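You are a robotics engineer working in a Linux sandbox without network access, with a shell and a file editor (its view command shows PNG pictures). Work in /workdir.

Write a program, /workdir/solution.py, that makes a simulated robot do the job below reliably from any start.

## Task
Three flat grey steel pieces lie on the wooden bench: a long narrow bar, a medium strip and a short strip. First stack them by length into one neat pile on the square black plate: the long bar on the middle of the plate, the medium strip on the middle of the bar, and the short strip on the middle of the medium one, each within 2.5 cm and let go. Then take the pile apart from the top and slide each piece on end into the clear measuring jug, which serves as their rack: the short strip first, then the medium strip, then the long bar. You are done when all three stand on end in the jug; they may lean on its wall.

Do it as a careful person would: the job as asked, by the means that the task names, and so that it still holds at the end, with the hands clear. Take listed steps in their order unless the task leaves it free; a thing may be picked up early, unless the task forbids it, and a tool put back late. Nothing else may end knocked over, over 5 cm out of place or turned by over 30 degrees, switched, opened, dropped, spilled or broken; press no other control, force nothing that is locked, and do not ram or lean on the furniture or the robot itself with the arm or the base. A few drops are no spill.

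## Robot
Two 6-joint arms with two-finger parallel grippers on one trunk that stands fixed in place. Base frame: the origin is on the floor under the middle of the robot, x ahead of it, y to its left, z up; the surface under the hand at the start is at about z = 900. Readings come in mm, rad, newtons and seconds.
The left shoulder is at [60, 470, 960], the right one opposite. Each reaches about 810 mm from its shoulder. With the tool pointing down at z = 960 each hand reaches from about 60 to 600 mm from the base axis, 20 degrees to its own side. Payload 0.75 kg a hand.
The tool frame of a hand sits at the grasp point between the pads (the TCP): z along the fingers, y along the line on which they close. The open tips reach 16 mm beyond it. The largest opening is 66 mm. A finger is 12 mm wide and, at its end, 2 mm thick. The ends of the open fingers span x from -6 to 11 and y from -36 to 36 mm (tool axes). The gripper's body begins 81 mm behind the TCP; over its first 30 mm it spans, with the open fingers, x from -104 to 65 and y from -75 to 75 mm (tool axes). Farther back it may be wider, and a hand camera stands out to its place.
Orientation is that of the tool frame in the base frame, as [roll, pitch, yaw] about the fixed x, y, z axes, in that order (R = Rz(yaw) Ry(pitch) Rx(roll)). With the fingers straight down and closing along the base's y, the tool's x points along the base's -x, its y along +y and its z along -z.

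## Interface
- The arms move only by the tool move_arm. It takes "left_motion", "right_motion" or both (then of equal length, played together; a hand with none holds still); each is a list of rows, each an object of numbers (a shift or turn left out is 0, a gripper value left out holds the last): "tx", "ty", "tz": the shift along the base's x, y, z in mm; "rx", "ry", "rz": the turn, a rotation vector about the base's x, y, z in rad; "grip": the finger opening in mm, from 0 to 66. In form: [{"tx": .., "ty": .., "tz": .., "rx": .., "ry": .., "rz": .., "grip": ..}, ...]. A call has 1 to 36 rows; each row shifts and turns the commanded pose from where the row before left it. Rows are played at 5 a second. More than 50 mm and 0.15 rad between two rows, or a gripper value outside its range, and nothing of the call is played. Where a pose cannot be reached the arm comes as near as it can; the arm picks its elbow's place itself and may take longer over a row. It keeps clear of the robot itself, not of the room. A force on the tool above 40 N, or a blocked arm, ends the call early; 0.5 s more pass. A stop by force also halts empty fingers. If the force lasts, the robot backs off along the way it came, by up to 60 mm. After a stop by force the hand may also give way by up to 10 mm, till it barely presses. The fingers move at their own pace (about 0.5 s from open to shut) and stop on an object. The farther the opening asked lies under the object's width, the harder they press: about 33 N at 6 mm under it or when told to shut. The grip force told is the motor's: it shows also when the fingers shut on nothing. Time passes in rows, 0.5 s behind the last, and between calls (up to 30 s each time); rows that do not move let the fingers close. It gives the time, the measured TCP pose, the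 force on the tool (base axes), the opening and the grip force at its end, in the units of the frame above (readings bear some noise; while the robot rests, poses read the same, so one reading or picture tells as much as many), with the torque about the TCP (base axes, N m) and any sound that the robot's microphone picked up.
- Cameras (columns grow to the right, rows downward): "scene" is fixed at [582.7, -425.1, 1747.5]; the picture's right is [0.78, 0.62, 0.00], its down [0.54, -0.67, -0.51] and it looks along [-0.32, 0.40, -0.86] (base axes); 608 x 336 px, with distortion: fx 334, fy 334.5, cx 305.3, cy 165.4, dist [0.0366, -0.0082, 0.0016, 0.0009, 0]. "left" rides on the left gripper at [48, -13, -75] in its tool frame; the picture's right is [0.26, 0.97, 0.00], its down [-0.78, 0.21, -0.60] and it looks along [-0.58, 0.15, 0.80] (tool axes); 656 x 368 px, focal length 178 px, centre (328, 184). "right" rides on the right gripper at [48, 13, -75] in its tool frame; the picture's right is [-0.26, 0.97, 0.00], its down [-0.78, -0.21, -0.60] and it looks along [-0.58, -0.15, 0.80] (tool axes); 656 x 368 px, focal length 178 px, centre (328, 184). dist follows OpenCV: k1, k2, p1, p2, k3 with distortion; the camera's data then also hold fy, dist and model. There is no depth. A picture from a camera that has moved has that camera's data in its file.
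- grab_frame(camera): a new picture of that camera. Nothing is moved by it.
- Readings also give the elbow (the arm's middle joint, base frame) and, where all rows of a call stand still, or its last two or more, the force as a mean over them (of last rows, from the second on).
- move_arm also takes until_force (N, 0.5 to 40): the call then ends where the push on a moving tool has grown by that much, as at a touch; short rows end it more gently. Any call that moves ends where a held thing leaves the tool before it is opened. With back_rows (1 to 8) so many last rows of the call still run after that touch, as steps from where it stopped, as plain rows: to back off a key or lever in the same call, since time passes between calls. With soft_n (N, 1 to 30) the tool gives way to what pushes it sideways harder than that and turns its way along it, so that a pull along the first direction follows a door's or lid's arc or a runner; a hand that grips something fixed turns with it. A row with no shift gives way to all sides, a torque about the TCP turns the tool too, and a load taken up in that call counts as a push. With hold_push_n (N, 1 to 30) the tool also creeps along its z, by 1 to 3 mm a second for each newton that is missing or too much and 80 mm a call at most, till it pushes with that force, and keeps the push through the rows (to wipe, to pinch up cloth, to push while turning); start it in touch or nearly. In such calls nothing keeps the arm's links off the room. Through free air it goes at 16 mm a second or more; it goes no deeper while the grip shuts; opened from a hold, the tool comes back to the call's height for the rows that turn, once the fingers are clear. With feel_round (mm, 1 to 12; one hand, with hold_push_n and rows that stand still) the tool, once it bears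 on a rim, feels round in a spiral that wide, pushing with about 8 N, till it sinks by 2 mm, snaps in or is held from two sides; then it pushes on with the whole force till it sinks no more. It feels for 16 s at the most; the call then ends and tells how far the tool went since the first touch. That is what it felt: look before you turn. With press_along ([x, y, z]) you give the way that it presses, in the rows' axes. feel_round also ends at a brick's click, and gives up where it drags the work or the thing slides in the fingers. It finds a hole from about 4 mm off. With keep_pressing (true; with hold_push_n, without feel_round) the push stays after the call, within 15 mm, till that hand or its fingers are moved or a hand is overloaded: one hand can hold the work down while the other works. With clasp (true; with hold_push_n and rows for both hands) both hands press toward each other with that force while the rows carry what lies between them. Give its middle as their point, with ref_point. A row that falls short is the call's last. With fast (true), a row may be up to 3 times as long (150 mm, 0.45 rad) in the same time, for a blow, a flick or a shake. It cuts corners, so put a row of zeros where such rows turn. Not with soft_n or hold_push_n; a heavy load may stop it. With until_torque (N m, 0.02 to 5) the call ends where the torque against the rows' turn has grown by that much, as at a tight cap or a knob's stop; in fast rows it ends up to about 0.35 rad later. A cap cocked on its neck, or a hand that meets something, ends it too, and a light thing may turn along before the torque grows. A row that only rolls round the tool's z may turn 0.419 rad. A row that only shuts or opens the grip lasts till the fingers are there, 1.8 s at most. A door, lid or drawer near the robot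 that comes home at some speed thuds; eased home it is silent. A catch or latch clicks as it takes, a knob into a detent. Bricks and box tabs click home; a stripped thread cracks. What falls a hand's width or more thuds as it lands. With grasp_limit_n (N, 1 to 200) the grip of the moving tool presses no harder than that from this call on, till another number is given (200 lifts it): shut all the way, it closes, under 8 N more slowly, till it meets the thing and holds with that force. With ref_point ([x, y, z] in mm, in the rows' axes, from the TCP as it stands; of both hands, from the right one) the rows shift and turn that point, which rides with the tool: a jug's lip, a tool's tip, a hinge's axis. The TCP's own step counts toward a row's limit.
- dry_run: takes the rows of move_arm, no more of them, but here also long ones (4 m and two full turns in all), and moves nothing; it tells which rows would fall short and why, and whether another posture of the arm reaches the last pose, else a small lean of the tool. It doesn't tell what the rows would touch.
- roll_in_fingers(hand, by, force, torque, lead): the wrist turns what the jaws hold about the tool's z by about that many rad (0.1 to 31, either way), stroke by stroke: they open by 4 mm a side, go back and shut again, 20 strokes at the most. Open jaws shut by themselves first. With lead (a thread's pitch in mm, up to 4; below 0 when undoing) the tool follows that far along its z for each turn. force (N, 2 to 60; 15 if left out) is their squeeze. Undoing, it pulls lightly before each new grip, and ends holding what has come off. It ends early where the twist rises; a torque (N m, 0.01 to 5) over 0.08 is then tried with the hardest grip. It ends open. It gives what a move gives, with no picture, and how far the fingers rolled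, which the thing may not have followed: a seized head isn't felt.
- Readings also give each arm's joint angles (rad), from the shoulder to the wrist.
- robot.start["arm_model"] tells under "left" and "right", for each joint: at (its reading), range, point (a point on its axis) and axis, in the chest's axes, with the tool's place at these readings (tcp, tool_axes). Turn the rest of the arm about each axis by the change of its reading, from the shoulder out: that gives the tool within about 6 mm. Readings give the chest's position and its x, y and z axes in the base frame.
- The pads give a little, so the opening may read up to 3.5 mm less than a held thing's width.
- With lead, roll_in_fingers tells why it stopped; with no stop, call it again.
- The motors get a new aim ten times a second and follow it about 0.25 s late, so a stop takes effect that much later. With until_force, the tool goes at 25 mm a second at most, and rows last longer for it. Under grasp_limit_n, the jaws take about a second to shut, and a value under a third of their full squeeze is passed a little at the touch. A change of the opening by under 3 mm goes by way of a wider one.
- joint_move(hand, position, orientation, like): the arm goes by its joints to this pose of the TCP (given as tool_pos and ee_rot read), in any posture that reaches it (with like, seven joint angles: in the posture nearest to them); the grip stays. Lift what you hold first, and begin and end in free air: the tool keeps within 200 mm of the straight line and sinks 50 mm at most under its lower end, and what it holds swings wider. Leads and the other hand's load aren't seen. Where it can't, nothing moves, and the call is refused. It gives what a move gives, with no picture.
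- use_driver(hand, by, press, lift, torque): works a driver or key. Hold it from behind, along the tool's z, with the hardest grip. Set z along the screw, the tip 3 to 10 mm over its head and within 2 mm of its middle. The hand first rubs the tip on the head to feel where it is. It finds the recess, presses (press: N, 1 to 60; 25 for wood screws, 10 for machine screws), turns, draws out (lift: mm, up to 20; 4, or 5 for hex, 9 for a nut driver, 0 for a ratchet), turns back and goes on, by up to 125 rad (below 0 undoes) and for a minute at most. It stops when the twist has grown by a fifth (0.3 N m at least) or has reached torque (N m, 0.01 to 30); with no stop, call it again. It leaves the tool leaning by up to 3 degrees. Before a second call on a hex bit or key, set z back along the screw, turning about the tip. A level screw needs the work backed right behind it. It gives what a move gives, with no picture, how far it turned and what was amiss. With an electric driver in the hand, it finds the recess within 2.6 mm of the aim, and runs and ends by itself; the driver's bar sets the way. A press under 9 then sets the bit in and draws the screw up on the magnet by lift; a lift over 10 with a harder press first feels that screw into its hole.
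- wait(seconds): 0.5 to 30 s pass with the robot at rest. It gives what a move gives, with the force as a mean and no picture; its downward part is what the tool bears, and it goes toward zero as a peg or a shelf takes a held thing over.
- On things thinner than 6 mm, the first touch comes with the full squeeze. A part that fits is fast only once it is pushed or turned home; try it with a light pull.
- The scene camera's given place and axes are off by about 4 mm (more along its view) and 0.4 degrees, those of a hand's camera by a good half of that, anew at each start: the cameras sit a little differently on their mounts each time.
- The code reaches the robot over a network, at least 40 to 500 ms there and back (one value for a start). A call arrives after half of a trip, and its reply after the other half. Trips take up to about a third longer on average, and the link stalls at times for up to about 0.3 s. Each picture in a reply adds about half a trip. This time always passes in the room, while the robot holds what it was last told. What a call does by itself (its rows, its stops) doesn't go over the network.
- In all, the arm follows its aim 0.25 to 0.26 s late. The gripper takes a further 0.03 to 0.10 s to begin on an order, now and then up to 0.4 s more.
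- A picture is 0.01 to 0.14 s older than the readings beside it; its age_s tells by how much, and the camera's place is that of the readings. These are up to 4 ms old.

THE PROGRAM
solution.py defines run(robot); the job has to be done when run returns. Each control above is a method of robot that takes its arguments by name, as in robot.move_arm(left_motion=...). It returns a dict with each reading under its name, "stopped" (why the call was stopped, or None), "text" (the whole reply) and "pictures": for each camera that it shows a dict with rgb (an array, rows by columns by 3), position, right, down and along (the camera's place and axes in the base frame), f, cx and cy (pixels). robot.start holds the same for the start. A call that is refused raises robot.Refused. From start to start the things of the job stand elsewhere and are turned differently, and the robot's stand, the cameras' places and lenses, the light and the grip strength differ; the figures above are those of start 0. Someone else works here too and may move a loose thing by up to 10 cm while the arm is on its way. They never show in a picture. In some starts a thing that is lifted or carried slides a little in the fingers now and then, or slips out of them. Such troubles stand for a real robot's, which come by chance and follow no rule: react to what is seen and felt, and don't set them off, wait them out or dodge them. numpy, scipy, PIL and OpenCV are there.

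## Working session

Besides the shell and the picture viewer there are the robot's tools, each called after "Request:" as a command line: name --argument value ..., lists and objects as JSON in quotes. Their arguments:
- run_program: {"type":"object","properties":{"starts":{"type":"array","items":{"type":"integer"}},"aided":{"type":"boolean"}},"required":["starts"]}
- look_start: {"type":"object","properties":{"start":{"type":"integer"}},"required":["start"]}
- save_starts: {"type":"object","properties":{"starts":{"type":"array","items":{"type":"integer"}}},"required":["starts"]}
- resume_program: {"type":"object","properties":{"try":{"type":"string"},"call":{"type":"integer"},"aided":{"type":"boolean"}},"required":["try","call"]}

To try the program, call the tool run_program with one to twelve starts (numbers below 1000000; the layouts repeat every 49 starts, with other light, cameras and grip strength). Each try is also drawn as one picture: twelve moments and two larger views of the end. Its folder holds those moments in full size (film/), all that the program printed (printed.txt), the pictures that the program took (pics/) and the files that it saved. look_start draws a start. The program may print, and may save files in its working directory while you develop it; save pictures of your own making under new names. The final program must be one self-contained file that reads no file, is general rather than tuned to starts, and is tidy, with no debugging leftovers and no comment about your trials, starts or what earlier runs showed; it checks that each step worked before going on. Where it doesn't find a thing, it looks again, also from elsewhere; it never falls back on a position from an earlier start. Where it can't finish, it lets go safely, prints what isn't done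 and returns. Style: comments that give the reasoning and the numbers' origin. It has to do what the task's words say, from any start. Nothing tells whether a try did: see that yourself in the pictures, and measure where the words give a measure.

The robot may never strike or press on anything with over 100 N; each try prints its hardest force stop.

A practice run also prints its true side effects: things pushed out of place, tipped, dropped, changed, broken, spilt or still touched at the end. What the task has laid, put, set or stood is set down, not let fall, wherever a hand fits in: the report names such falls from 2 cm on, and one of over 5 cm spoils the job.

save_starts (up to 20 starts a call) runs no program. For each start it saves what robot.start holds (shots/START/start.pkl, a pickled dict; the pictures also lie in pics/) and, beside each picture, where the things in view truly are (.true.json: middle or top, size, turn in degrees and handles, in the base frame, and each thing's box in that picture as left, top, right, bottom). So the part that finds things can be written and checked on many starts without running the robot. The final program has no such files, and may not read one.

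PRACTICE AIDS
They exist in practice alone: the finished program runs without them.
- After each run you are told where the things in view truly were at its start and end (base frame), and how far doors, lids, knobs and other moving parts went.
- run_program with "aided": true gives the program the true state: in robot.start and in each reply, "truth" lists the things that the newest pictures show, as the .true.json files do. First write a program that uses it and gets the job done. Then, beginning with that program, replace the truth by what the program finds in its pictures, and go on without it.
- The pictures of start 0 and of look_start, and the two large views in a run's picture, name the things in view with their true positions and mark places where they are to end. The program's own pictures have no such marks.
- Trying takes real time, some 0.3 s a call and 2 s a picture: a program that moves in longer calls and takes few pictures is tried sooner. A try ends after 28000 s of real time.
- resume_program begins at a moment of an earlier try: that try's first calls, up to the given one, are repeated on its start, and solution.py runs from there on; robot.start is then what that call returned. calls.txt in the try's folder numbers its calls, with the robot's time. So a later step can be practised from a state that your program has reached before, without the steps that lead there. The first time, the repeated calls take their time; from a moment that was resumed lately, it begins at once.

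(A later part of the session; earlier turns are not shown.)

```bash
cd /workdir; sed -n 1,400p src/p2.py
```

```text
# ------------------------------------------------------------------------------------ seeing

# Scores of a search that are enough to confirm a thing where it was expected, to take it to be
# near there, and to take it to be anywhere. A thing in plain view scores 0.8 or more.
LIKELY, SURE, PLAIN = 0.45, 0.7, 0.78
WORKTOP = block((310, 694), (-450, 450), (BENCH, BENCH), (49, 113, 1))  # points all over the bench's middle


def sample(image, pixels):
    """The image's values at pixels (..., 2), interpolated."""
    flat = np.asarray(pixels, np.float32).reshape(-1, 2)
    padded = np.zeros((-(-max(len(flat), 1) // 1024) * 1024, 2), np.float32)  # OpenCV wants short rows
    padded[:len(flat)] = flat
    values = cv2.remap(image, padded.reshape(-1, 1024, 2), None, cv2.INTER_LINEAR,
                       borderMode=cv2.BORDER_REPLICATE)
    return values.reshape(len(padded), -1)[:len(flat)].reshape(pixels.shape[:-1] + image.shape[2:])


def tint(rgb):
    return np.log((rgb[..., 0] + 4) / (rgb[..., 2] + 4))


def shade(rgb):
    return np.log(rgb.mean(-1) + 10)


class Picture:
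    """One picture, with the hand's pose, opening and load if a hand's camera took it."""

    def __init__(self, source, data, opening=OPEN, held=None):
        self.source, self.opening, self.held = source, opening, held
        self.told = camera_pose(data)
        self.focal = np.array([data["f"], data.get("fy", data["f"])], float)
        self.centre = np.array([data["cx"], data["cy"]], float)
        self.distortion = data.get("dist")
        self.rgb = cv2.GaussianBlur(np.asarray(data["rgb"], np.float32), (0, 0), 0.6)
        self.wood = 0.0

    def pixels(self, camera, points):
        local = (points - camera[:3, 3]) @ camera[:3, :3]
        # Points behind the camera or far to its side land well outside the picture.
        xy = local[..., :2] / np.maximum(local[..., 2:], 0.02 * length(local)[..., None])
        if self.distortion is not None:
            k1, k2, p1, p2, k3 = self.distortion
            x, y = xy[..., 0], xy[..., 1]
            r2 = np.minimum(x * x + y * y, 1.5)
            gain = 1 + r2 * (k1 + r2 * (k2 + r2 * k3))
            xy = np.stack([x * gain + 2 * p1 * x * y + p2 * (r2 + 2 * x * x),
                           y * gain + 2 * p2 * x * y + p1 * (r2 + 2 * y * y)], -1)
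        return xy * self.focal + self.centre

    def blind(self, camera, shapes, margin):
        """1 on the picture's border and within `margin` pixels of the convex shapes, else 0."""
        mask = np.zeros(self.rgb.shape[:2], np.uint8)
        for points in shapes:
            if ((points - camera[:3, 3]) @ camera[:3, 2]).max() > 0:
                cv2.fillConvexPoly(mask, cv2.convexHull(self.pixels(camera, points).astype(np.int32)), 1)
        mask = cv2.dilate(mask, np.ones((2 * margin + 1,) * 2, np.uint8))
        mask[:2] = mask[-2:] = mask[:, :2] = mask[:, -2:] = 1
        return mask.astype(np.float32)

    def foreground(self):
        """Convex shapes of the fingers and their load, in the tool frame."""
        fingers = [finger_sections(self.opening, side) for side in (-1, 1)]
        shapes = [np.concatenate(pair) for sections in fingers for pair in zip(sections, sections[1:])]
        return shapes + ([carry(self.held.frame, body(self.held.name, (12, 2, 2), 2.0))] if self.held else [])

    def grey(self, rgb):
        """0 for wood, 1 for steel, water and the plate.

        Steel may look anything from dark to white, but its tint stays 0.35 to 0.7 under the wood's,
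        whatever the light's colour.
        """
        return np.clip((self.wood - tint(rgb) - 0.14) / 0.2, 0, 1)

    def grey_edge(self, inner, outer):
        """1 where something grey ends, either on wood or on another shade of grey."""
        a, b = self.grey(inner), self.grey(outer)
        return a - b + a * b * 0.8 * np.clip(np.abs(shade(outer) - shade(inner)) / 0.25, 0, 1)

    @staticmethod
    def water_edge(inner, outer):
        """Glass greys the wood a little and water more, so any rise of the tint counts."""
        return np.clip((tint(outer) - tint(inner)) / 0.15, -1, 1)

    @staticmethod
    def black_edge(inner, outer):
        return np.clip((shade(outer) - shade(inner)) / 0.8, 0, 1) * (inner.mean(-1) < 70)

    @staticmethod
    def any_edge(inner, outer):
        return np.clip(np.hypot(shade(outer) - shade(inner), tint(outer) - tint(inner)) / 0.3, 0, 1)

    def snap(self, pixels, normals, reach, contrast, blind):
        """Find short edges near where they are expected, along their normals.

        `pixels` (n, k, 2) lie along each edge. Returns each edge's offset in pixels, its contrast,
        and whether it is in view.
        """
        offsets = np.arange(-reach - 4, reach + 4.01, 0.5)
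        probes = pixels[:, None] + offsets[:, None, None] * normals[:, None, None]
        profile = sample(self.rgb, probes).mean(2)
        hidden = sample(blind, probes).max(2) > 0.2
        rows, near = np.arange(len(pixels))[:, None], slice(8, -8)
        # First by the kind of edge, 1.5 px to either side; of equal ones the nearest wins.
        strength = np.where(hidden[:, 4:-12] | hidden[:, 12:-4], 0,
                            contrast(profile[:, 5:-11], profile[:, 11:-5]))
        smooth = cv2.blur(strength.astype(np.float32), (3, 1))
        best = 8 + np.argmax(smooth - 0.2 * np.abs(offsets[near]) / reach, 1)[:, None]
        # Then to a part of a pixel, where the colour changes fastest from the one side's to the other's.
        mix = np.stack([profile.mean(-1), 2 * (profile[..., 0] - profile[..., 2])], -1)
        change = mix[rows, best + 5] - mix[rows, best - 5]
        around = best + np.arange(-3, 4)
        slope = ((mix[rows, around + 1] - mix[rows, around - 1]) * change).sum(-1)
        weight = np.maximum(slope - 0.5 * slope.max(1, keepdims=True), 0) + 1e-9
        return ((weight * offsets[around]).sum(1) / weight.sum(1), strength[rows, best - 8][:, 0],
                ~hidden[:, len(offsets) // 2 - 5:len(offsets) // 2 + 6].any(1))


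class Outline:
    """Short stretches of a thing's edges, in the thing's own frame."""

    def __init__(self, name, lines, contrast, step):
        """`lines` holds each edge's two ends and a direction out of the thing."""
        self.name, self.contrast = name, contrast
        points, outward, edge = [], [], []
        for index, (a, b, out) in enumerate(lines):
            count = max(1, round(length(b - a) / step))
            shares = np.linspace(0, 1, 4 * count + 4)[2:-2].reshape(count, 4, 1)
            points.append(a + shares * (b - a))
            outward += [out] * count
            edge += [index] * count
        self.points, self.outward, self.edge = np.concatenate(points), np.array(outward), np.array(edge)

    def seen(self, picture, camera, frame):
        """The stretches' pixels and their outward normals in the picture."""
        points = carry(frame, self.points)
        pixels = picture.pixels(camera, points)
        along = pixels[:, -1] - pixels[:, 0]
        normals = along[:, ::-1] * [-1, 1] / (length(along)[:, None] + 1e-9)
        out = picture.pixels(camera, points[:, 0] + self.outward @ frame[:3, :3].T) - pixels[:, 0]
        return pixels, normals * np.sign((out * normals).sum(1))[:, None]


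def rectangle(name, heights):
    """The four edges of a flat thing, far end first, at the given heights in its frame."""
    half = np.array(SIZE[name]) / 2
    lines = []
    for out, z in zip(heading(np.arange(4) * np.pi / 2), heights):
        middle, across = out * half + UP * z, np.cross(UP, out) * half
        lines.append((middle - across, middle + across, out))
    return lines


def around(place, reach):
    return place[0] - reach, place[0] + reach, place[1] - reach, place[1] + reach


def remoteness(points):
    """What a find loses at the bench's edges and back, where a tin or goggles can score up to 0.9."""
    x, y = points[..., 0], np.abs(points[..., 1])
    return np.maximum(np.interp(x, [250, 290, 665, 705], [0.15, 0, 0, 0.3]), np.interp(y, [500, 540], [0, 0.15]))


def jug_radius(z):
    return FOOT_RADIUS + (RIM_RADIUS - FOOT_RADIUS) * (z - BENCH) / (JUG_RIM - BENCH)


def ring(radius, z, count=16):
    return heading(np.arange(count) * 2 * np.pi / count) * radius + UP * z


def water_outline(eye, count):
    """The silhouette of the jug's water for cameras at `eye` (..., 3) from the jug's axis.

    The glass itself hardly shows. Returns points (..., count, 3) and the directions out of it.
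    """
    out = ring(1.0, 0.0, count)
    top, foot = ring(jug_radius(WATER_LEVEL) - 2, WATER_LEVEL, count), ring(FOOT_RADIUS, BENCH + 2, count)
    eye = eye[..., None, :]
    shadow = eye + (top - eye) * (eye[..., 2:] - BENCH) / np.maximum(eye[..., 2:] - WATER_LEVEL, 1)
    return np.where(((shadow - foot) * out).sum(-1, keepdims=True) > 0, top, foot), out


class World:
    """Where the things are and how the cameras and arms err, as one Gaussian estimate."""

    def __init__(self, arms):
        self.arms = arms
        # Standard deviations. An arm errs by offsets of its joints (mostly the wrist's), by a
        # shift as a whole, and by a rest that changes as it moves; its camera sits a little off.
        spreads = {"scene": [5.0] * 3 + [0.007] * 3}
        for side in arms:
            spreads[side, "joints"] = [0.015, 0.012, 0.015, 0.05, 0.04, 0.05]
            spreads[side, "shift"] = [8.0] * 3
            spreads[side, "rest"] = [2.0] * 3 + [0.005] * 3
            spreads[side, "mount"] = [2.3] * 3 + [0.0045] * 3
        spreads.update({name: [1.0] * 3 for name in THINGS})
        ends = np.cumsum([len(s) for s in spreads.values()])
        self.slot = {key: np.arange(end - len(s), end) for (key, s), end in zip(spreads.items(), ends)}
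        self.spread = np.concatenate(list(spreads.values()))
        self.state, self.covariance = np.zeros(len(self.spread)), np.diag(self.spread ** 2)
        self.lying = {}      # known things, each after those it lies on: its height and slopes
        self.readings = {}   # each arm's pose as last read
        self.loads = dict.fromkeys(arms)
        self.looked_from = {}
        self.album = []      # the last pictures, each with its camera's pose and its blind spots
        self.handle_votes = np.zeros(len(BEARINGS))
        self.jug_content = WATER_LEVEL  # how high what is in the jug reaches

    # -- poses

    def true_pose(self, side, reading, state=None):
        state, arm = self.state if state is None else state, self.arms[side]
        T = arm.tool(arm.joints(reading) + state[self.slot[side, "joints"]])
        return nudged(shifted(T, state[self.slot[side, "shift"]]), state[self.slot[side, "rest"]])

    def joints(self, side, T):
        """The joint readings at which the hand truly is at the poses T."""
        T = shifted(nudged(T, -self.state[self.slot[side, "rest"]]), -self.state[self.slot[side, "shift"]])
        return self.arms[side].joints(T) - self.state[self.slot[side, "joints"]]

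    def camera(self, picture, state=None):
        state, side = self.state if state is None else state, picture.source
        if side == "scene":
            return nudged(picture.told, state[self.slot[side]])
        mount = self.arms[side].mount
        return (self.true_pose(side, picture.told @ np.linalg.inv(mount), state)
                @ nudged(mount, state[self.slot[side, "mount"]]))

    def tool(self, picture, state=None):
        side = picture.source
        return self.true_pose(side, picture.told @ np.linalg.inv(self.arms[side].mount), state)

    def place(self, name):
        """A thing's x, y and yaw."""
        return self.state[self.slot[name]].copy()

    def frame(self, name, state=None):
        place = (self.state if state is None else state)[self.slot[name]]
        return pose(np.eye(3), place * [1, 1, 0]) if name == JUG else self.lying_frame(name, place, self.lying[name])

    @staticmethod
    def lying_frame(name, place, rest):
        R = turn(2, place[..., 2]) @ turn(1, -rest[..., 1]) @ turn(0, rest[..., 2])
        return pose(R, place * [1, 1, 0] + UP * (rest[..., :1] + SIZE[name][2] / 2))

    def flat_things(self, but=()):
        return [name for name in self.lying if name != JUG and name not in but]

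    def gap(self, name, points):
        """How far points lie outside a flat thing, seen from above; below 0 inside it."""
        x, y, yaw = self.place(name)
        beyond = np.abs((points[..., :2] - [x, y]) @ turn(2, yaw)[:2, :2]) - np.array(SIZE[name][:2]) / 2
        return length(np.maximum(beyond, 0)) + np.minimum(beyond.max(-1), 0)

    def ground(self, points, but=(), margin=0.0):
        """The height of what lies at, or within `margin` of, the points."""
        height = np.full(points.shape[:-1], BENCH)
        for name in self.flat_things(but):
            top = self.lying[name][0] + SIZE[name][2]
            height = np.where(self.gap(name, points) < margin, np.maximum(height, top), height)
        return height

    def height_at(self, name, points):
        """The height of a flat thing's top over the points."""
        frame = self.frame(name)
        return frame[2, 3] + (SIZE[name][2] / 2 - (points - frame[:3, 3])[..., :2] @ frame[:2, 2]) / frame[2, 2]

    def firm_point(self, name, near):
        """The point of a piece nearest to `near` on which fingers can press without tipping it."""
        points = carry(self.frame(name), body(name, (37, 17, 1)))
        gaps = points[:, 2] - self.ground(points, [name])
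        base = cv2.convexHull(points[gaps < max(gaps.min(), 0) + 1.5, :2].astype(np.float32))
        points = np.vstack([near, points])
        depth = np.array([cv2.pointPolygonTest(base, (x, y), True) for x, y, _ in points])
        return points[np.argmax(np.minimum(depth, 9) - length((points - near)[:, :2]) / 20)]

    def resting(self, name, places, counts=(37, 17, 1)):
        """The height and slopes at which a flat thing comes to rest at the places: as low as its ground allows.

        It rests on three feet around its middle. The ground that stands highest over their plane
        takes the place of one of them, until none does.
        """
        local = body(name, counts, -2.0) + [0.013, 0.007, 0]  # askew, so that no two feet line up with the middle
        heights = self.ground(carry(pose(turn(2, places[..., 2]), places * [1, 1, 0]), local),
                              THINGS if name == PLATE else [name, *self.lying_on(name)]).reshape(-1, len(local))
        terms, rows = np.c_[np.ones(len(local)), local[:, :2]], np.arange(len(heights))
        feet = np.tile([0, counts[1] - 1, len(local) - 1 - counts[1] // 2], (len(rows), 1))
        for _ in range(12):
            inverse = np.linalg.inv(terms[feet])
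            planes = (inverse @ heights[rows[:, None], feet, None])[..., 0]
            highest = np.argmax(heights - planes @ terms.T, 1)
            feet[rows, np.argmax((terms[highest, None] @ inverse)[:, 0] / inverse[:, 0], 1)] = highest
        return np.round(planes, 6).reshape(places.shape)

    def put(self, name, place, spread=6.0):
        """Forget where a thing was, and take it to be at `place` within `spread`."""
        slot = self.slot[name]
        self.state[slot] = place
        self.covariance[slot] = self.covariance[:, slot] = 0
        self.covariance[slot, slot] = np.square([spread, spread, spread / 100])
        self.lying[name] = None if name == JUG else self.resting(name, self.place(name))

    def lose(self, name, point=(0, 0)):
        """Forget where a thing is. The search for it goes round the point, if one is given."""
        self.put(name, [*point[:2], 0])
        del self.lying[name]

    def doubt(self):
        """Allow for the pieces having been nudged since the last pictures."""
        self.album = []
        for name in PIECES:
            self.covariance[self.slot[name], self.slot[name]] += np.square([3, 3, 2 * DEG])

    def lying_on(self, name):
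        """The pieces that lie on a flat thing."""
        order = self.flat_things()
        undersides = {other: carry(self.frame(other), body(other, (12, 3, 1)))
                      for other in order if name in order[:order.index(other)] and other != PLATE}
        return [other for other, points in undersides.items()
                if ((self.gap(name, points) < 0) & (points[:, 2] > self.height_at(name, points) - 3)).any()]

    def neighbours(self, name):
        """The pieces that lie within a finger's room of this one, and under no other."""
        points = carry(self.frame(name), body(name, (12, 3, 1)))
        return [other for other in self.flat_things([PLATE, name])
                if self.gap(other, points).min() < 12 and not self.lying_on(other)]

    # -- what a picture can show

    def arm_shapes(self, side, T):
        """Convex shapes that enclose an arm whose hand is at T."""
        arm = self.arms[side]
        joints = [arm.shoulder - 60 * UP, arm.elbow(arm.joints(T)), arm.wrist(T)]
        ball = np.concatenate([ring(42, 0, 8), ring(30, 30, 4), ring(30, -30, 4)])
        links = [np.concatenate([a + ball, b + ball]) for a, b in zip(joints, joints[1:])]
        if self.loads[side]:
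            links.append(carry(T @ self.loads[side].frame, body(self.loads[side].name)))
        return links + [carry(T, part) for part in (
            block((-30, 30), (-75, 75), (-70, -120)), block((-104, 65), (-28, 28), (-70, -140)),
            block((-45, 45), (-35, 35), (-100, -215)),
            np.concatenate([finger_sections(OPEN, s)[:4].reshape(-1, 3) for s in (-1, 1)]))]

    def blind(self, picture, name, state=None):
        """Where in the picture the robot or other things may hide the named thing."""
        camera = self.camera(picture, state)
        shapes = [shape for side, reading in self.readings.items() if side != picture.source
                  for shape in self.arm_shapes(side, self.true_pose(side, reading))]
        if picture.source != "scene":
            tool = self.tool(picture, state)
            shapes += [carry(tool, shape) for shape in picture.foreground()]
        mask = picture.blind(camera, shapes, 4)
        shapes = []
        if name != JUG and JUG in self.lying:
            shapes.append(carry(self.frame(JUG, state), np.concatenate(
                [ring(jug_radius(z), z) for z in (BENCH, self.jug_content)])))
        if name == JUG:
            shapes += [carry(self.frame(other, state), body(other)) for other in self.flat_things()]
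        shapes += [carry(self.frame(other, state), body(other)) for other in self.lying_on(name)]
        return np.maximum(mask, picture.blind(camera, shapes, 1))

    def backdrop(self, picture, camera, name):
        """What the picture would show without the named thing: 0 for wood, 1 for the plate, more for each piece."""
        labels = np.zeros(picture.rgb.shape[:2], np.float32)
        for other in self.flat_things([name]):
            corners = np.round(8 * picture.pixels(camera, carry(self.frame(other), body(other)))).astype(np.int32)
            cv2.fillConvexPoly(labels, cv2.convexHull(corners), 1 if other == PLATE else 2 + PIECES.index(other), 8, 3)
        return labels

    def outline(self, picture, name):
        eye = np.linalg.inv(self.frame(name))[:3] @ self.camera(picture)[:, 3]
        if name == JUG:
            points, out = water_outline(eye, 24)
            tangents = np.cross(UP, out) * 12
            return Outline(name, list(zip(points - tangents, points + tangents, out)), picture.water_edge, 24)
        # A piece's sides mirror the wood, so its top ends the grey; the plate is dark all over.
        top = SIZE[name][2] / 2
        heights = [-top if name == PLATE and (eye - a) @ out > 0 else top
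                   for a, _, out in rectangle(name, [top] * 4)]
        return Outline(name, rectangle(name, heights), picture.grey_edge, 20)

    @staticmethod
    def fingertips(picture):
        lines = []
        for side in (-1, 1):
            corners = (FINGERTIP + [0, picture.opening / 2, 0]) * [1, side, 1]
            lines += [(corners[k], corners[k + 1], corners[k:k + 2].mean(0) - corners.mean(0)) for k in (0, 2, 3)]
        return Outline(None, lines, picture.black_edge, 12)

    def view(self, picture, outline, state):
        frame = self.frame(outline.name, state) if outline.name else self.tool(picture, state)
        return outline.seen(picture, self.camera(picture, state), frame)

    def sensitivity(self, picture, outlines, state):
        """How the stretches' middles move in the picture with each number of the state."""
        def middles(state):
            camera = self.camera(picture, state)
```

```bash
cd /workdir; sed -n 400,800p src/p2.py
```

```text
            camera = self.camera(picture, state)
            frames = [self.frame(o.name, state) if o.name else self.tool(picture, state) for o in outlines]
            return picture.pixels(camera, np.concatenate(
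                [carry(f, o.points.mean(1)) for f, o in zip(frames, outlines)]))

        sources = [picture.source] + [o.name for o in outlines]
        base = middles(state)
        rates = np.zeros(base.shape + state.shape)
        for key, slot in self.slot.items():
            if key in sources or key[0] in sources:
                for i in slot:
                    rates[..., i] = (middles(state + 1e-4 * (np.arange(len(state)) == i)) - base) / 1e-4
        return rates

    # -- learning from pictures

    def prepare(self, picture):
        """Let the estimate age since the last look, and read the wood's tint off the picture."""
        side = picture.source
        if side != "scene":
            last = self.looked_from.get(side, picture.told)
            self.looked_from[side] = picture.told
            moved = length(picture.told[:3, 3] - last[:3, 3]) + 200 * length((picture.told - last)[:3, :3].ravel())
            kept, slot = np.exp(-(moved + 5) / 400), self.slot[side, "rest"]
            self.state[slot] *= kept
            self.covariance[slot] *= kept
            self.covariance[:, slot] *= kept
            self.covariance[slot, slot] += (1 - kept ** 2) * self.spread[slot] ** 2
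        pixels = picture.pixels(self.camera(picture), WORKTOP)
        free = (sample(self.blind(picture, None), pixels) < 0.2) & (self.ground(WORKTOP, margin=10) == BENCH)
        picture.wood = np.percentile(tint(sample(picture.rgb, pixels[free]) if free.sum() > 30 else picture.rgb), 60)

    def align(self, picture):
        """A first guess of the state that brings the known outlines onto the picture's edges.

        It tries a grid over the three ways in which the outlines are least certain to lie.
        """
        blind = self.blind(picture, None)
        outlines = [self.outline(picture, name) for name in self.lying]
        if not outlines:
            return self.state
        views = [self.view(picture, o, self.state) for o in outlines]
        pixels, normals = np.concatenate([v[0].mean(1) for v in views]), np.concatenate([v[1] for v in views])
        shown = sample(blind, pixels) < 0.2
        if shown.sum() < 6:
            return self.state
        values, vectors = np.linalg.eigh(self.covariance)
        root = vectors * np.sqrt(np.maximum(values, 0))
        rates = self.sensitivity(picture, outlines, self.state)[shown] @ root
        _, sizes, ways = np.linalg.svd(rates.reshape(-1, len(root)) / np.sqrt(shown.sum()), full_matrices=False)
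        steps = np.stack(grid(*[np.linspace(-3, 3, 1 + 2 * int(min(s + 0.7, 13))) if s > 0.3 else [0]
                                for s in sizes[:3]]), -1)
        tried = pixels[shown] + np.einsum("nij,kj->kni", rates @ ways[:3].T, steps)
        inner, outer = tried - 2.5 * normals[shown], tried + 2.5 * normals[shown]
        contrast = picture.grey_edge(sample(picture.rgb, inner), sample(picture.rgb, outer))
        contrast = np.where(sample(blind, inner) + sample(blind, outer) < 0.2, contrast, 0.3)
        best = np.argmax(contrast.sum(1) - 0.3 * (steps ** 2).sum(1))
        return self.state + root @ (steps[best] @ ways[:3])

    def refine(self, picture, state):
        """Fit the estimate to the picture's edges, beginning at `state`.

        Returns the things that the picture shows where they are thought to be.
        """
        outlines = [self.outline(picture, name) for name in self.lying]
        if picture.source != "scene" and picture.opening > OPEN - 3:
            outlines.append(self.fingertips(picture))
        covariance = self.covariance
        for reach in (8, 5, 3, 2):
            used, offsets, normals, groups, chosen, confirmed = [], [], [], [], [], set()
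            for outline in outlines:
                pixels, normal = self.view(picture, outline, state)
                blind = self.blind(picture, outline.name, state) if outline.name else picture.blind(None, [], 0)
                offset, strength, shown = picture.snap(pixels, normal, reach, outline.contrast, blind)
                shown &= length(pixels[:, -1] - pixels[:, 0]) > 1.5
                good = shown & (strength > 0.45)
                if good.sum() >= max(shown.sum() / 2, 3):
                    backdrop = self.backdrop(picture, self.camera(picture, state), outline.name)
                    if self.confirms(outline, shown, good, sample(backdrop, pixels.mean(1) + 3 * normal) > 1.5):
                        confirmed.add(outline.name)
                    used.append(outline)
                    chosen.append(good)
                    offsets.append(offset)
                    normals.append(normal)
                    groups.append(100 * len(used) + outline.edge * (outline.name != JUG))
            if not used:
                break
            good = np.concatenate(chosen)
            offsets, normals, groups = (np.concatenate(v)[good] for v in (offsets, normals, groups))
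            H = np.einsum("ni,nij->nj", normals, self.sensitivity(picture, used, state)[good])
            innovation = offsets + H @ (state - self.state)
            # A stretch is good to half a pixel, and those of one edge share as much again.
            # Those that the fit leaves far off count for less.
            shared = H @ self.covariance @ H.T + 0.4 ** 2 * (groups[:, None] == groups)
            left = offsets * 0.5
            for _ in range(4):
                inverse = np.linalg.inv(shared + np.diag(0.5 ** 2 * (1 + (left / (0.25 * reach)) ** 2) ** 2))
                gain = self.covariance @ H.T @ inverse
                state = self.state + gain @ innovation
                left = innovation - H @ (state - self.state)
            covariance = self.covariance - gain @ H @ self.covariance
        if used:
            self.state, self.covariance = state, (covariance + covariance.T) / 2
        return confirmed

    def confirms(self, outline, shown, good, on_steel):
        """Whether enough of a thing's edges were found to rule out that it has been shifted."""
        if outline.name in (JUG, None):
            return good.sum() >= max(0.7 * shown.sum(), 9)
        found = np.bincount(outline.edge, good) > 0.6 * np.bincount(outline.edge, shown)
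        if found.sum() >= 3 and outline.name != PLATE and not self.lying_on(outline.name):
            return True
        # A corner will do if little speaks against it. Steel need not show an edge against steel.
        return found[::2].any() and found[1::2].any() and good.sum() >= 0.8 * (good | shown & ~on_steel).sum()

    def feel(self, side, height):
        """Learn from a touch that the fingertips are at this height, within a millimetre."""
        def tips(state):
            return tip_height(self.true_pose(side, self.readings[side], state))

        H = np.array([tips(self.state + 1e-4 * e) - tips(self.state) for e in np.eye(len(self.state))]) / 1e-4
        gain = self.covariance @ H / (H @ self.covariance @ H + 1.0)
        self.state = self.state + gain * (height - tips(self.state))
        self.covariance = self.covariance - np.outer(gain, H @ self.covariance)

    # -- searching

    def search_flat(self, picture, name, area, height, prefer=None):
        """The best place for a flat thing whose top is at `height`, with its score.

        The picture is warped to a view from above, in which each side of the rectangle is scored
        by the share of it that is an edge. A side that is hidden scores a little, so a whole
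        rectangle gets 1, one with a hidden end about 0.7 and one with a wrong end under 0.5.
        """
        camera, middle = self.camera(picture), np.array([area[0] + area[1], area[2] + area[3]]) / 2
        grain = length(camera[:3, 3] - [*middle, height]) / picture.focal[0]
        cell, skip = (2.0, 1) if grain < 1.2 else (2.0, 2) if grain < 2 else (3.0, 3)
        half = np.array(SIZE[name][:2]) / 2 / cell
        count = int(np.hypot(area[1] - area[0], area[3] - area[2]) / cell + 2 * half[0]) + 8
        steps = (np.arange(count) - (count - 1) / 2) * cell
        points = np.stack(np.meshgrid(steps + middle[0], steps + middle[1], [height]), -1)[:, :, 0]
        pixels = picture.pixels(camera, points)
        rgb, shown = sample(picture.rgb, pixels), sample(self.blind(picture, name), pixels) < 0.2
        allowed = (np.abs(points[..., :2] - middle) <= [(area[1] - area[0]) / 2, (area[3] - area[2]) / 2]).all(-1)
        bonus = np.where(allowed, -remoteness(points), -9.0)
        for other in self.flat_things([name, *self.lying_on(name)]):
            if name != PLATE and self.lying[other][0] + SIZE[other][2] > height - SIZE[name][2] + 3:
                bonus -= 9 * (self.gap(other, points) < 0)
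        if prefer is not None:
            bonus -= 0.1 * np.minimum(length(points[..., :2] - prefer[:2]) / 15, 1)
        plan = np.dstack([picture.grey(rgb), shade(rgb), shown, bonus]).astype(np.float32)

        def score(yaw):
            warp = cv2.getRotationMatrix2D(((count - 1) / 2,) * 2, float(yaw / DEG), 1)
            grey, light, seen, extra = cv2.split(cv2.warpAffine(plan, warp, (count, count), borderValue=(0, 0, 0, -9)))
            sides, views = [], []
            for axis, reach, span in ((1, half[0], half[1]), (0, half[1], half[0])):
                (a, b), (light_a, light_b), (seen_a, seen_b) = (
                    (np.roll(v, skip, axis), np.roll(v, -skip - 1, axis)) for v in (grey, light, seen))
                both = (seen_a * seen_b > 0.9).astype(np.float32)
                step = a * b * 0.8 * np.minimum(np.abs(light_a - light_b) / 0.25, 1)
                box = (1, int(2 * span) - 2 | 1) if axis else (int(2 * span) - 2 | 1, 1)
                view = cv2.blur(both, box)
                for sign in (1, -1):
                    move = -int(round(sign * reach - 0.5))
                    views.append(np.roll(view, move, axis))
                    sides.append(np.roll(cv2.blur((sign * (a - b) + step) * both, box), move, axis)
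                                 + 0.45 * (1 - views[-1]))
            inside = cv2.blur(np.where(seen > 0.9, grey, 0.8), [int(2 * h) - 2 * skip | 1 for h in half])
            total = 0.125 * sum(sides) + 0.5 * np.minimum.reduce(sides) - (1 - inside) + extra
            row, column = np.unravel_index(np.argmax(total), total.shape)
            xy = middle + turn(2, yaw)[:2, :2] @ [steps[column], steps[row]]
            return float(total[row, column]), (xy[0], xy[1], yaw)

        first = 0 if prefer is None else prefer[2]
        best = max(score(first + a * DEG) for a in range(0, 90 if name == PLATE else 180, 4))
        return max(score(best[1][2] + a * DEG) for a in (-2, -1, 0, 1, 2))

    def novelties(self, name, picture, camera, blind):
        """Layers of a picture: grey, shade, the backdrop (below 0 where blind), and whether that is covered.

        The last is -1 where wood or plate show as they should, 1 where they do not, and 0 on steel.
        """
        backdrop = np.where(blind > 0.2, -50, self.backdrop(picture, camera, name))
        grey, light = picture.grey(picture.rgb), shade(picture.rgb)
        plate = np.percentile(light[backdrop == 1], 40) if (backdrop == 1).any() else 0
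        covered = np.select([backdrop == 0, backdrop == 1], [grey, np.clip((light - plate - 0.15) / 0.25, 0, 1)], 0.5)
        return np.dstack([grey, light, backdrop, 2 * covered - 1]).astype(np.float32)

    @staticmethod
    def heap_score(name, frames, reach, picture, camera, layers):
        """How much a piece at `frames` explains, within `reach`, of what the other things do not: up to 3.

        Also returns how much of each of its sides shows as an edge.
        """
        top = SIZE[name][2] / 2
        outline = Outline(name, rectangle(name, [top] * 4), None, 15)
        middles = outline.points.mean(1)
        edge, beyond, face = (picture.pixels(camera, carry(frames, points)) for points in (
            middles, middles + reach * outline.outward, body(name, (8, 3, 1), -6.0) * [1, 1, 0] + UP * top))
        step = (beyond - edge) * np.maximum(2 / (length(beyond - edge)[..., None] + 1e-6), 1)
        grey, light, backdrop, _ = np.moveaxis(sample(layers, np.stack([edge - step, edge + step, edge])), -1, 0)
        # On steel an edge may be no more than a thin line, and it shows only six times out of ten.
        found = np.clip(grey[0] - grey[1] + grey[0] * grey[1] * np.clip(np.ptp(light, 0) / 0.15 - 0.3, 0, 1), 0, 1)
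        with_it = np.where(backdrop[1] > 1.5, 0.6, 0.9)
        without = np.select([np.abs(backdrop[0] - backdrop[1]) < 0.3, backdrop[:2].min(0) > 1.5], [0.15, 0.6], 0.9)
        odds = (with_it * found + (1 - with_it) * (1 - found)) / (without * found + (1 - without) * (1 - found))
        shown = backdrop.min(0) >= 0
        return ((shown * (np.log(odds) + (found - 0.5) / 2)).mean(-1) + sample(layers, face)[..., 3].mean(-1),
                [(shown * found)[:, outline.edge == k].mean(-1) for k in range(4)])

    def search_heap(self, name):
        """The best score, place and rest for a piece on or against other things, by all the album's pictures.

        The best of a coarse grid are varied ever more finely. A trial's last three numbers shift
        the ground under it, since a millimetre can decide whether the piece lies flat or leans.
        """
        views = [(*view[:2], self.novelties(name, *view)) for view in self.album]
        x0, x1, y0, y1 = self.whereabouts(name)
        places = np.stack(grid(np.arange(x0, x1, 12), np.arange(y0, y1, 12), np.arange(0, 180, 12) * DEG), -1)
        trials = np.c_[places, 0 * places][self.ground(places, [name], SIZE[name][0] / 2) > BENCH]
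        best, random, unit = (-np.inf, None, None), np.random.default_rng(0), np.array([1, 1, DEG, 0.6, 0.6, DEG / 3])
        for reach in (8, 6, 4, 3, 2, 1.5, 1) if len(trials) else ():
            rests = self.resting(name, trials[:, :3] + trials[:, 3:], (13, 7, 1) if reach > 3 else (25, 17, 1))
            frames = self.lying_frame(name, trials[:, :3], rests)
            scores, sides = zip(*[self.heap_score(name, frames, reach, *view) for view in views])
            score = np.mean(scores, 0) + np.max(sides, 0).min(0) - (length((trials / unit)[:, 3:]) / 20) ** 2
            order = np.argsort(-score)
            best = score[order[0]], trials[order[0], :3], rests[order[0]]
            _, distinct = np.unique(np.round(trials[order] / unit / reach), axis=0, return_index=True)
            elite = trials[order[np.sort(distinct)[:int(12 * reach)]]]
            changes = random.normal(size=(20 * len(elite), 6)) * unit * 0.6 * reach
            trials = np.concatenate([elite, np.repeat(elite, 20, 0) + changes])
        return best

    def untangle(self, names):
        """Search for pieces that have fallen onto other things, and return the one that shows best, if any does."""
        finds = [(*self.search_heap(name), name) for name in names if name in PIECES]
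        score, place, rest, name = max(finds, key=lambda find: find[0], default=[0] * 4)
        if score < 1.7:  # what the short strip can score on the bare medium one, whose edges it shares
            return set()
        self.moved_to(name, place, 3.0)
        self.lying[name] = rest
        return {name}

    def search_jug(self, picture, area, prefer=None):
        """The best place for the jug, with its score: 1 for a grey disc of water that ends all round.

        The wall under the water's surface may mirror the wood, so the colours are compared across it.
        """
        camera, blind = self.camera(picture), self.blind(picture, JUG)
        radius = jug_radius(WATER_LEVEL) - WALL
        disc = np.concatenate([ring(radius * share, WATER_LEVEL, n) for share, n in ((0.2, 3), (0.5, 8), (0.75, 13))])

        def score(x, y):
            axes = np.stack([x, y, 0 * x], -1)
            points, out = water_outline(camera[:3, 3] - axes, 24)
            pixels = picture.pixels(camera, axes[:, None] + np.stack(np.broadcast_arrays(
                disc, ring(radius - 5, WATER_LEVEL, 24), points + 5 * out, points + 14 * out)))
            (middle, brim, beside, beyond), shown = sample(picture.rgb, pixels), sample(blind, pixels) < 0.2
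            # Against a grey background the water has no outline. What is hidden scores a little.
            edge = np.where(shown[1] & shown[2] & (picture.grey(beyond) < 0.95),
                            np.clip((tint(beside) - tint(brim) - 0.05) / 0.15, -1, 1), 0.25)
            dry = np.where(shown[0], 1 - np.minimum(2 * picture.grey(middle), 1), 0.2)
            total = (edge - dry).mean(1) - remoteness(axes) - (self.ground(axes, margin=FOOT_RADIUS - 15) > BENCH)
            if prefer is not None:
                total -= 0.1 * np.minimum(np.hypot(x - prefer[0], y - prefer[1]) / 30, 1)
            best = np.argmax(total)
            return float(total[best]), (x[best], y[best], 0.0)

        _, (x, y, _) = score(*grid(np.arange(area[0], area[1], 5), np.arange(area[2], area[3], 5)))
        return score(*grid(x + np.arange(-5, 6), y + np.arange(-5, 6)))

    def vote_handle(self, picture):
        """Add this picture's evidence on the handle: a band that is greyer than both its sides."""
        camera, axis = self.camera(picture), self.frame(JUG)[:3, 3]
        points = axis + heading(BEARINGS)[:, None] * HANDLE[:, :1] + UP * HANDLE[:, 1:2]
        pixels = picture.pixels(camera, points)
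        along = np.gradient(pixels, axis=1)
        normals = along[..., ::-1] * [-1, 1] / (length(along)[..., None] + 1e-9)
        # The handle is a flat strap, some 8 mm thick.
        wide = picture.pixels(camera, points + heading(BEARINGS + np.pi / 2)[:, None] * HANDLE[:, 2:]) - pixels
        scale = picture.focal[0] / length(points - camera[:3, 3])
        reach = (np.abs((wide * normals).sum(-1)) + 7 * scale + 1)[..., None] * normals
        glass = carry(self.frame(JUG), np.concatenate([ring(jug_radius(z), z) for z in (BENCH, JUG_RIM)]))
        blind = np.maximum(self.blind(picture, JUG), picture.blind(camera, [glass], 0))
        probes = np.stack([pixels, pixels - reach, pixels + reach])
        smooth = cv2.GaussianBlur(picture.rgb, (0, 0), 0.8)
        middle, left, right = tint(sample(smooth, probes))
        shown = (sample(blind, probes).max(0) < 0.2) & (np.minimum(left, right) > picture.wood - 0.25)
        # Wood grain alone makes up to 0.02 of tint.
        self.handle_votes += (shown * np.clip((np.minimum(left, right) - middle - 0.02) / 0.04, -0.5, 1.5)).sum(1)

    def handle_bearings(self):
        """Which bearings the handle may have, as far as the pictures tell."""
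        return self.handle_votes > self.handle_votes.max() - 5

    def whereabouts(self, name):
        """The area in which a thing is searched for: around its place if it has one, else the whole bench."""
        # Someone may have moved it by 10 cm, and one that has slipped may have toppled farther.
        return around(self.place(name), 115 if name in self.lying else 170) if self.place(name).any() else AREA

    def relocate(self, picture, name):
        """Search the picture for a thing, and return the best score and place."""
        known, place, area = name in self.lying, self.place(name), self.whereabouts(name)
        if name == JUG:
            return self.search_jug(picture, area, place if known else None)
        if name == PLATE:
            return self.search_flat(picture, name, area, BENCH + SIZE[name][2] / 2, place if known else None)
        level = self.lying[name][0] if known else BENCH
        best = self.search_flat(picture, name, area, level + SIZE[name][2], place if known else None)
        if best[0] < SURE and level > BENCH + 2:  # it may have been pushed off what it lay on
            best = max(best, self.search_flat(picture, name, area, BENCH + SIZE[name][2], place))
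        return best

    def heaped(self, name, place):
        """Whether a piece at this place would lie on another one."""
        points = carry(pose(turn(2, place[2]), [*place[:2], 0]), body(name, (12, 3, 1)))
        return (self.ground(points, [PLATE, name, *self.lying_on(name)]) > BENCH).any()

    def moved_to(self, name, place, spread=15.0):
        """Take note that a thing lies elsewhere; what lay on it is taken to have gone along."""
        old = self.place(name)
        riders = self.lying_on(name)
        turned = wrap(place[2] - old[2], np.pi / 2 if name == PLATE else np.pi)
        for thing in [name] + riders:
            self.lying.pop(thing, None)
        self.put(name, place, spread)
        if name == PLATE:
            self.lying = {PLATE: self.lying[PLATE], **self.lying}
        for rider in riders:
            self.put(rider, [*place[:2], turned] + turn(2, turned) @ (self.place(rider) - old * [1, 1, 0]))
        if name == JUG and length((old - place)[:2]) > 20:
            self.handle_votes[:] = 0

    def study(self, picture, wanted):
        """Learn from a picture, search it for the wanted things, and return those that it shows."""
        self.prepare(picture)
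        before, kept = (self.state.copy(), self.covariance.copy()), True
        confirmed = self.refine(picture, self.align(picture))
        # What lies under a piece that has stayed has stayed too.
        seen = {name for name in wanted if confirmed.intersection([name, *self.lying_on(name)])}
        for name in [name for name in wanted if name not in seen]:
            score, place = self.relocate(picture, name)
            step = self.place(name) - place
            stayed = (name in self.lying and length(step[:2]) < 10
                      and abs(wrap(step[2], np.pi / 2 if name == PLATE else np.pi)) < 5 * DEG)
            near = SURE - 0.1 * (name == JUG)  # the pieces in it hide some of its water
            if stayed and score > LIKELY:
                seen.add(name)
            elif name in PIECES and self.heaped(name, place):
                continue  # one picture does not tell how it leans
            elif score > (near if self.place(name).any() else PLAIN):
                if kept:  # the fit so far has used a wrong place
                    self.state, self.covariance = before
                    kept = False
                self.moved_to(name, place)
                seen.add(name)
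        if not kept:
            confirmed = self.refine(picture, self.align(picture))
        if JUG in confirmed | seen and self.handle_bearings().sum() > 5:
            self.vote_handle(picture)
        self.album = self.album[-3:] + [(picture, self.camera(picture), self.blind(picture, None))]
        return seen

    def gauge(self, picture, held):
        """How a piece hangs in the fingers, or None if the picture does not show it."""
        name, picture.held = held.name, None
        camera = np.linalg.inv(self.tool(picture)) @ self.camera(picture)
        blind = picture.blind(camera, picture.foreground(), 4)
        # The hand's camera sees the piece's underside, and both edges of the end it holds.
        under, over = (rectangle(name, [z * SIZE[name][2] / 2] * 4) for z in (-1, 1))
        outline = Outline(name, under + [over[2]], picture.any_edge, 12)
        swing, ahead, above = grid(held.swing + np.arange(-30, 27, 2) * DEG, held.ahead + np.arange(-10, 25, 1.5),
                                   np.arange(-10.5, 4, 1.5))
        frames = Held(name, swing, ahead, above).frame
        middles = outline.points.mean(1)
        # The probes lie 3 px to either side of an edge, since the piece may hang a little askew.
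        aside = outline.outward * length(carry(held.frame, middles) - camera[:3, 3])[:, None] * 3 / picture.focal[0]
        inner, outer = (picture.pixels(camera, carry(frames, middles + s * aside)) for s in (-1, 1))
        contrast = picture.any_edge(sample(picture.rgb, inner), sample(picture.rgb, outer))
        best = np.argmax(np.where(sample(blind, inner) + sample(blind, outer) < 0.2, contrast, 0.4).sum(1))

        def view(v):
            return outline.seen(picture, camera, nudged(Held(name, *v[:3]).frame, [0, v[3], 0, v[4], 0, v[5]]))

        def misfit(v):  # in units of the half pixel that an edge is good to, and of the spread
            return np.r_[((view(v)[0].mean(1) - goal) * normals).sum(1)[good] / 0.5, (v - prior) / spread]

        spread = np.array([0.3, 10, 3, 1, 0.02, 0.02])
        fit = prior = np.array([swing[best], ahead[best], above[best], 0, 0, 0])
        for reach in (4, 3, 2):
            pixels, normals = view(fit)
            offsets, strength, shown = picture.snap(pixels, normals, reach, outline.contrast, blind)
            shown &= outline.edge != 2
            good = shown & (strength > 0.45)
            goal = pixels.mean(1) + offsets[:, None] * normals
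            fit = least_squares(misfit, fit, x_scale=spread, loss="soft_l1").x
        sides = [(good & (outline.edge == k)).sum() for k in (1, 3)]
        return Held(name, *fit[:3]) if min(sides) >= 2 and good.sum() > 0.5 * shown.sum() else None
```

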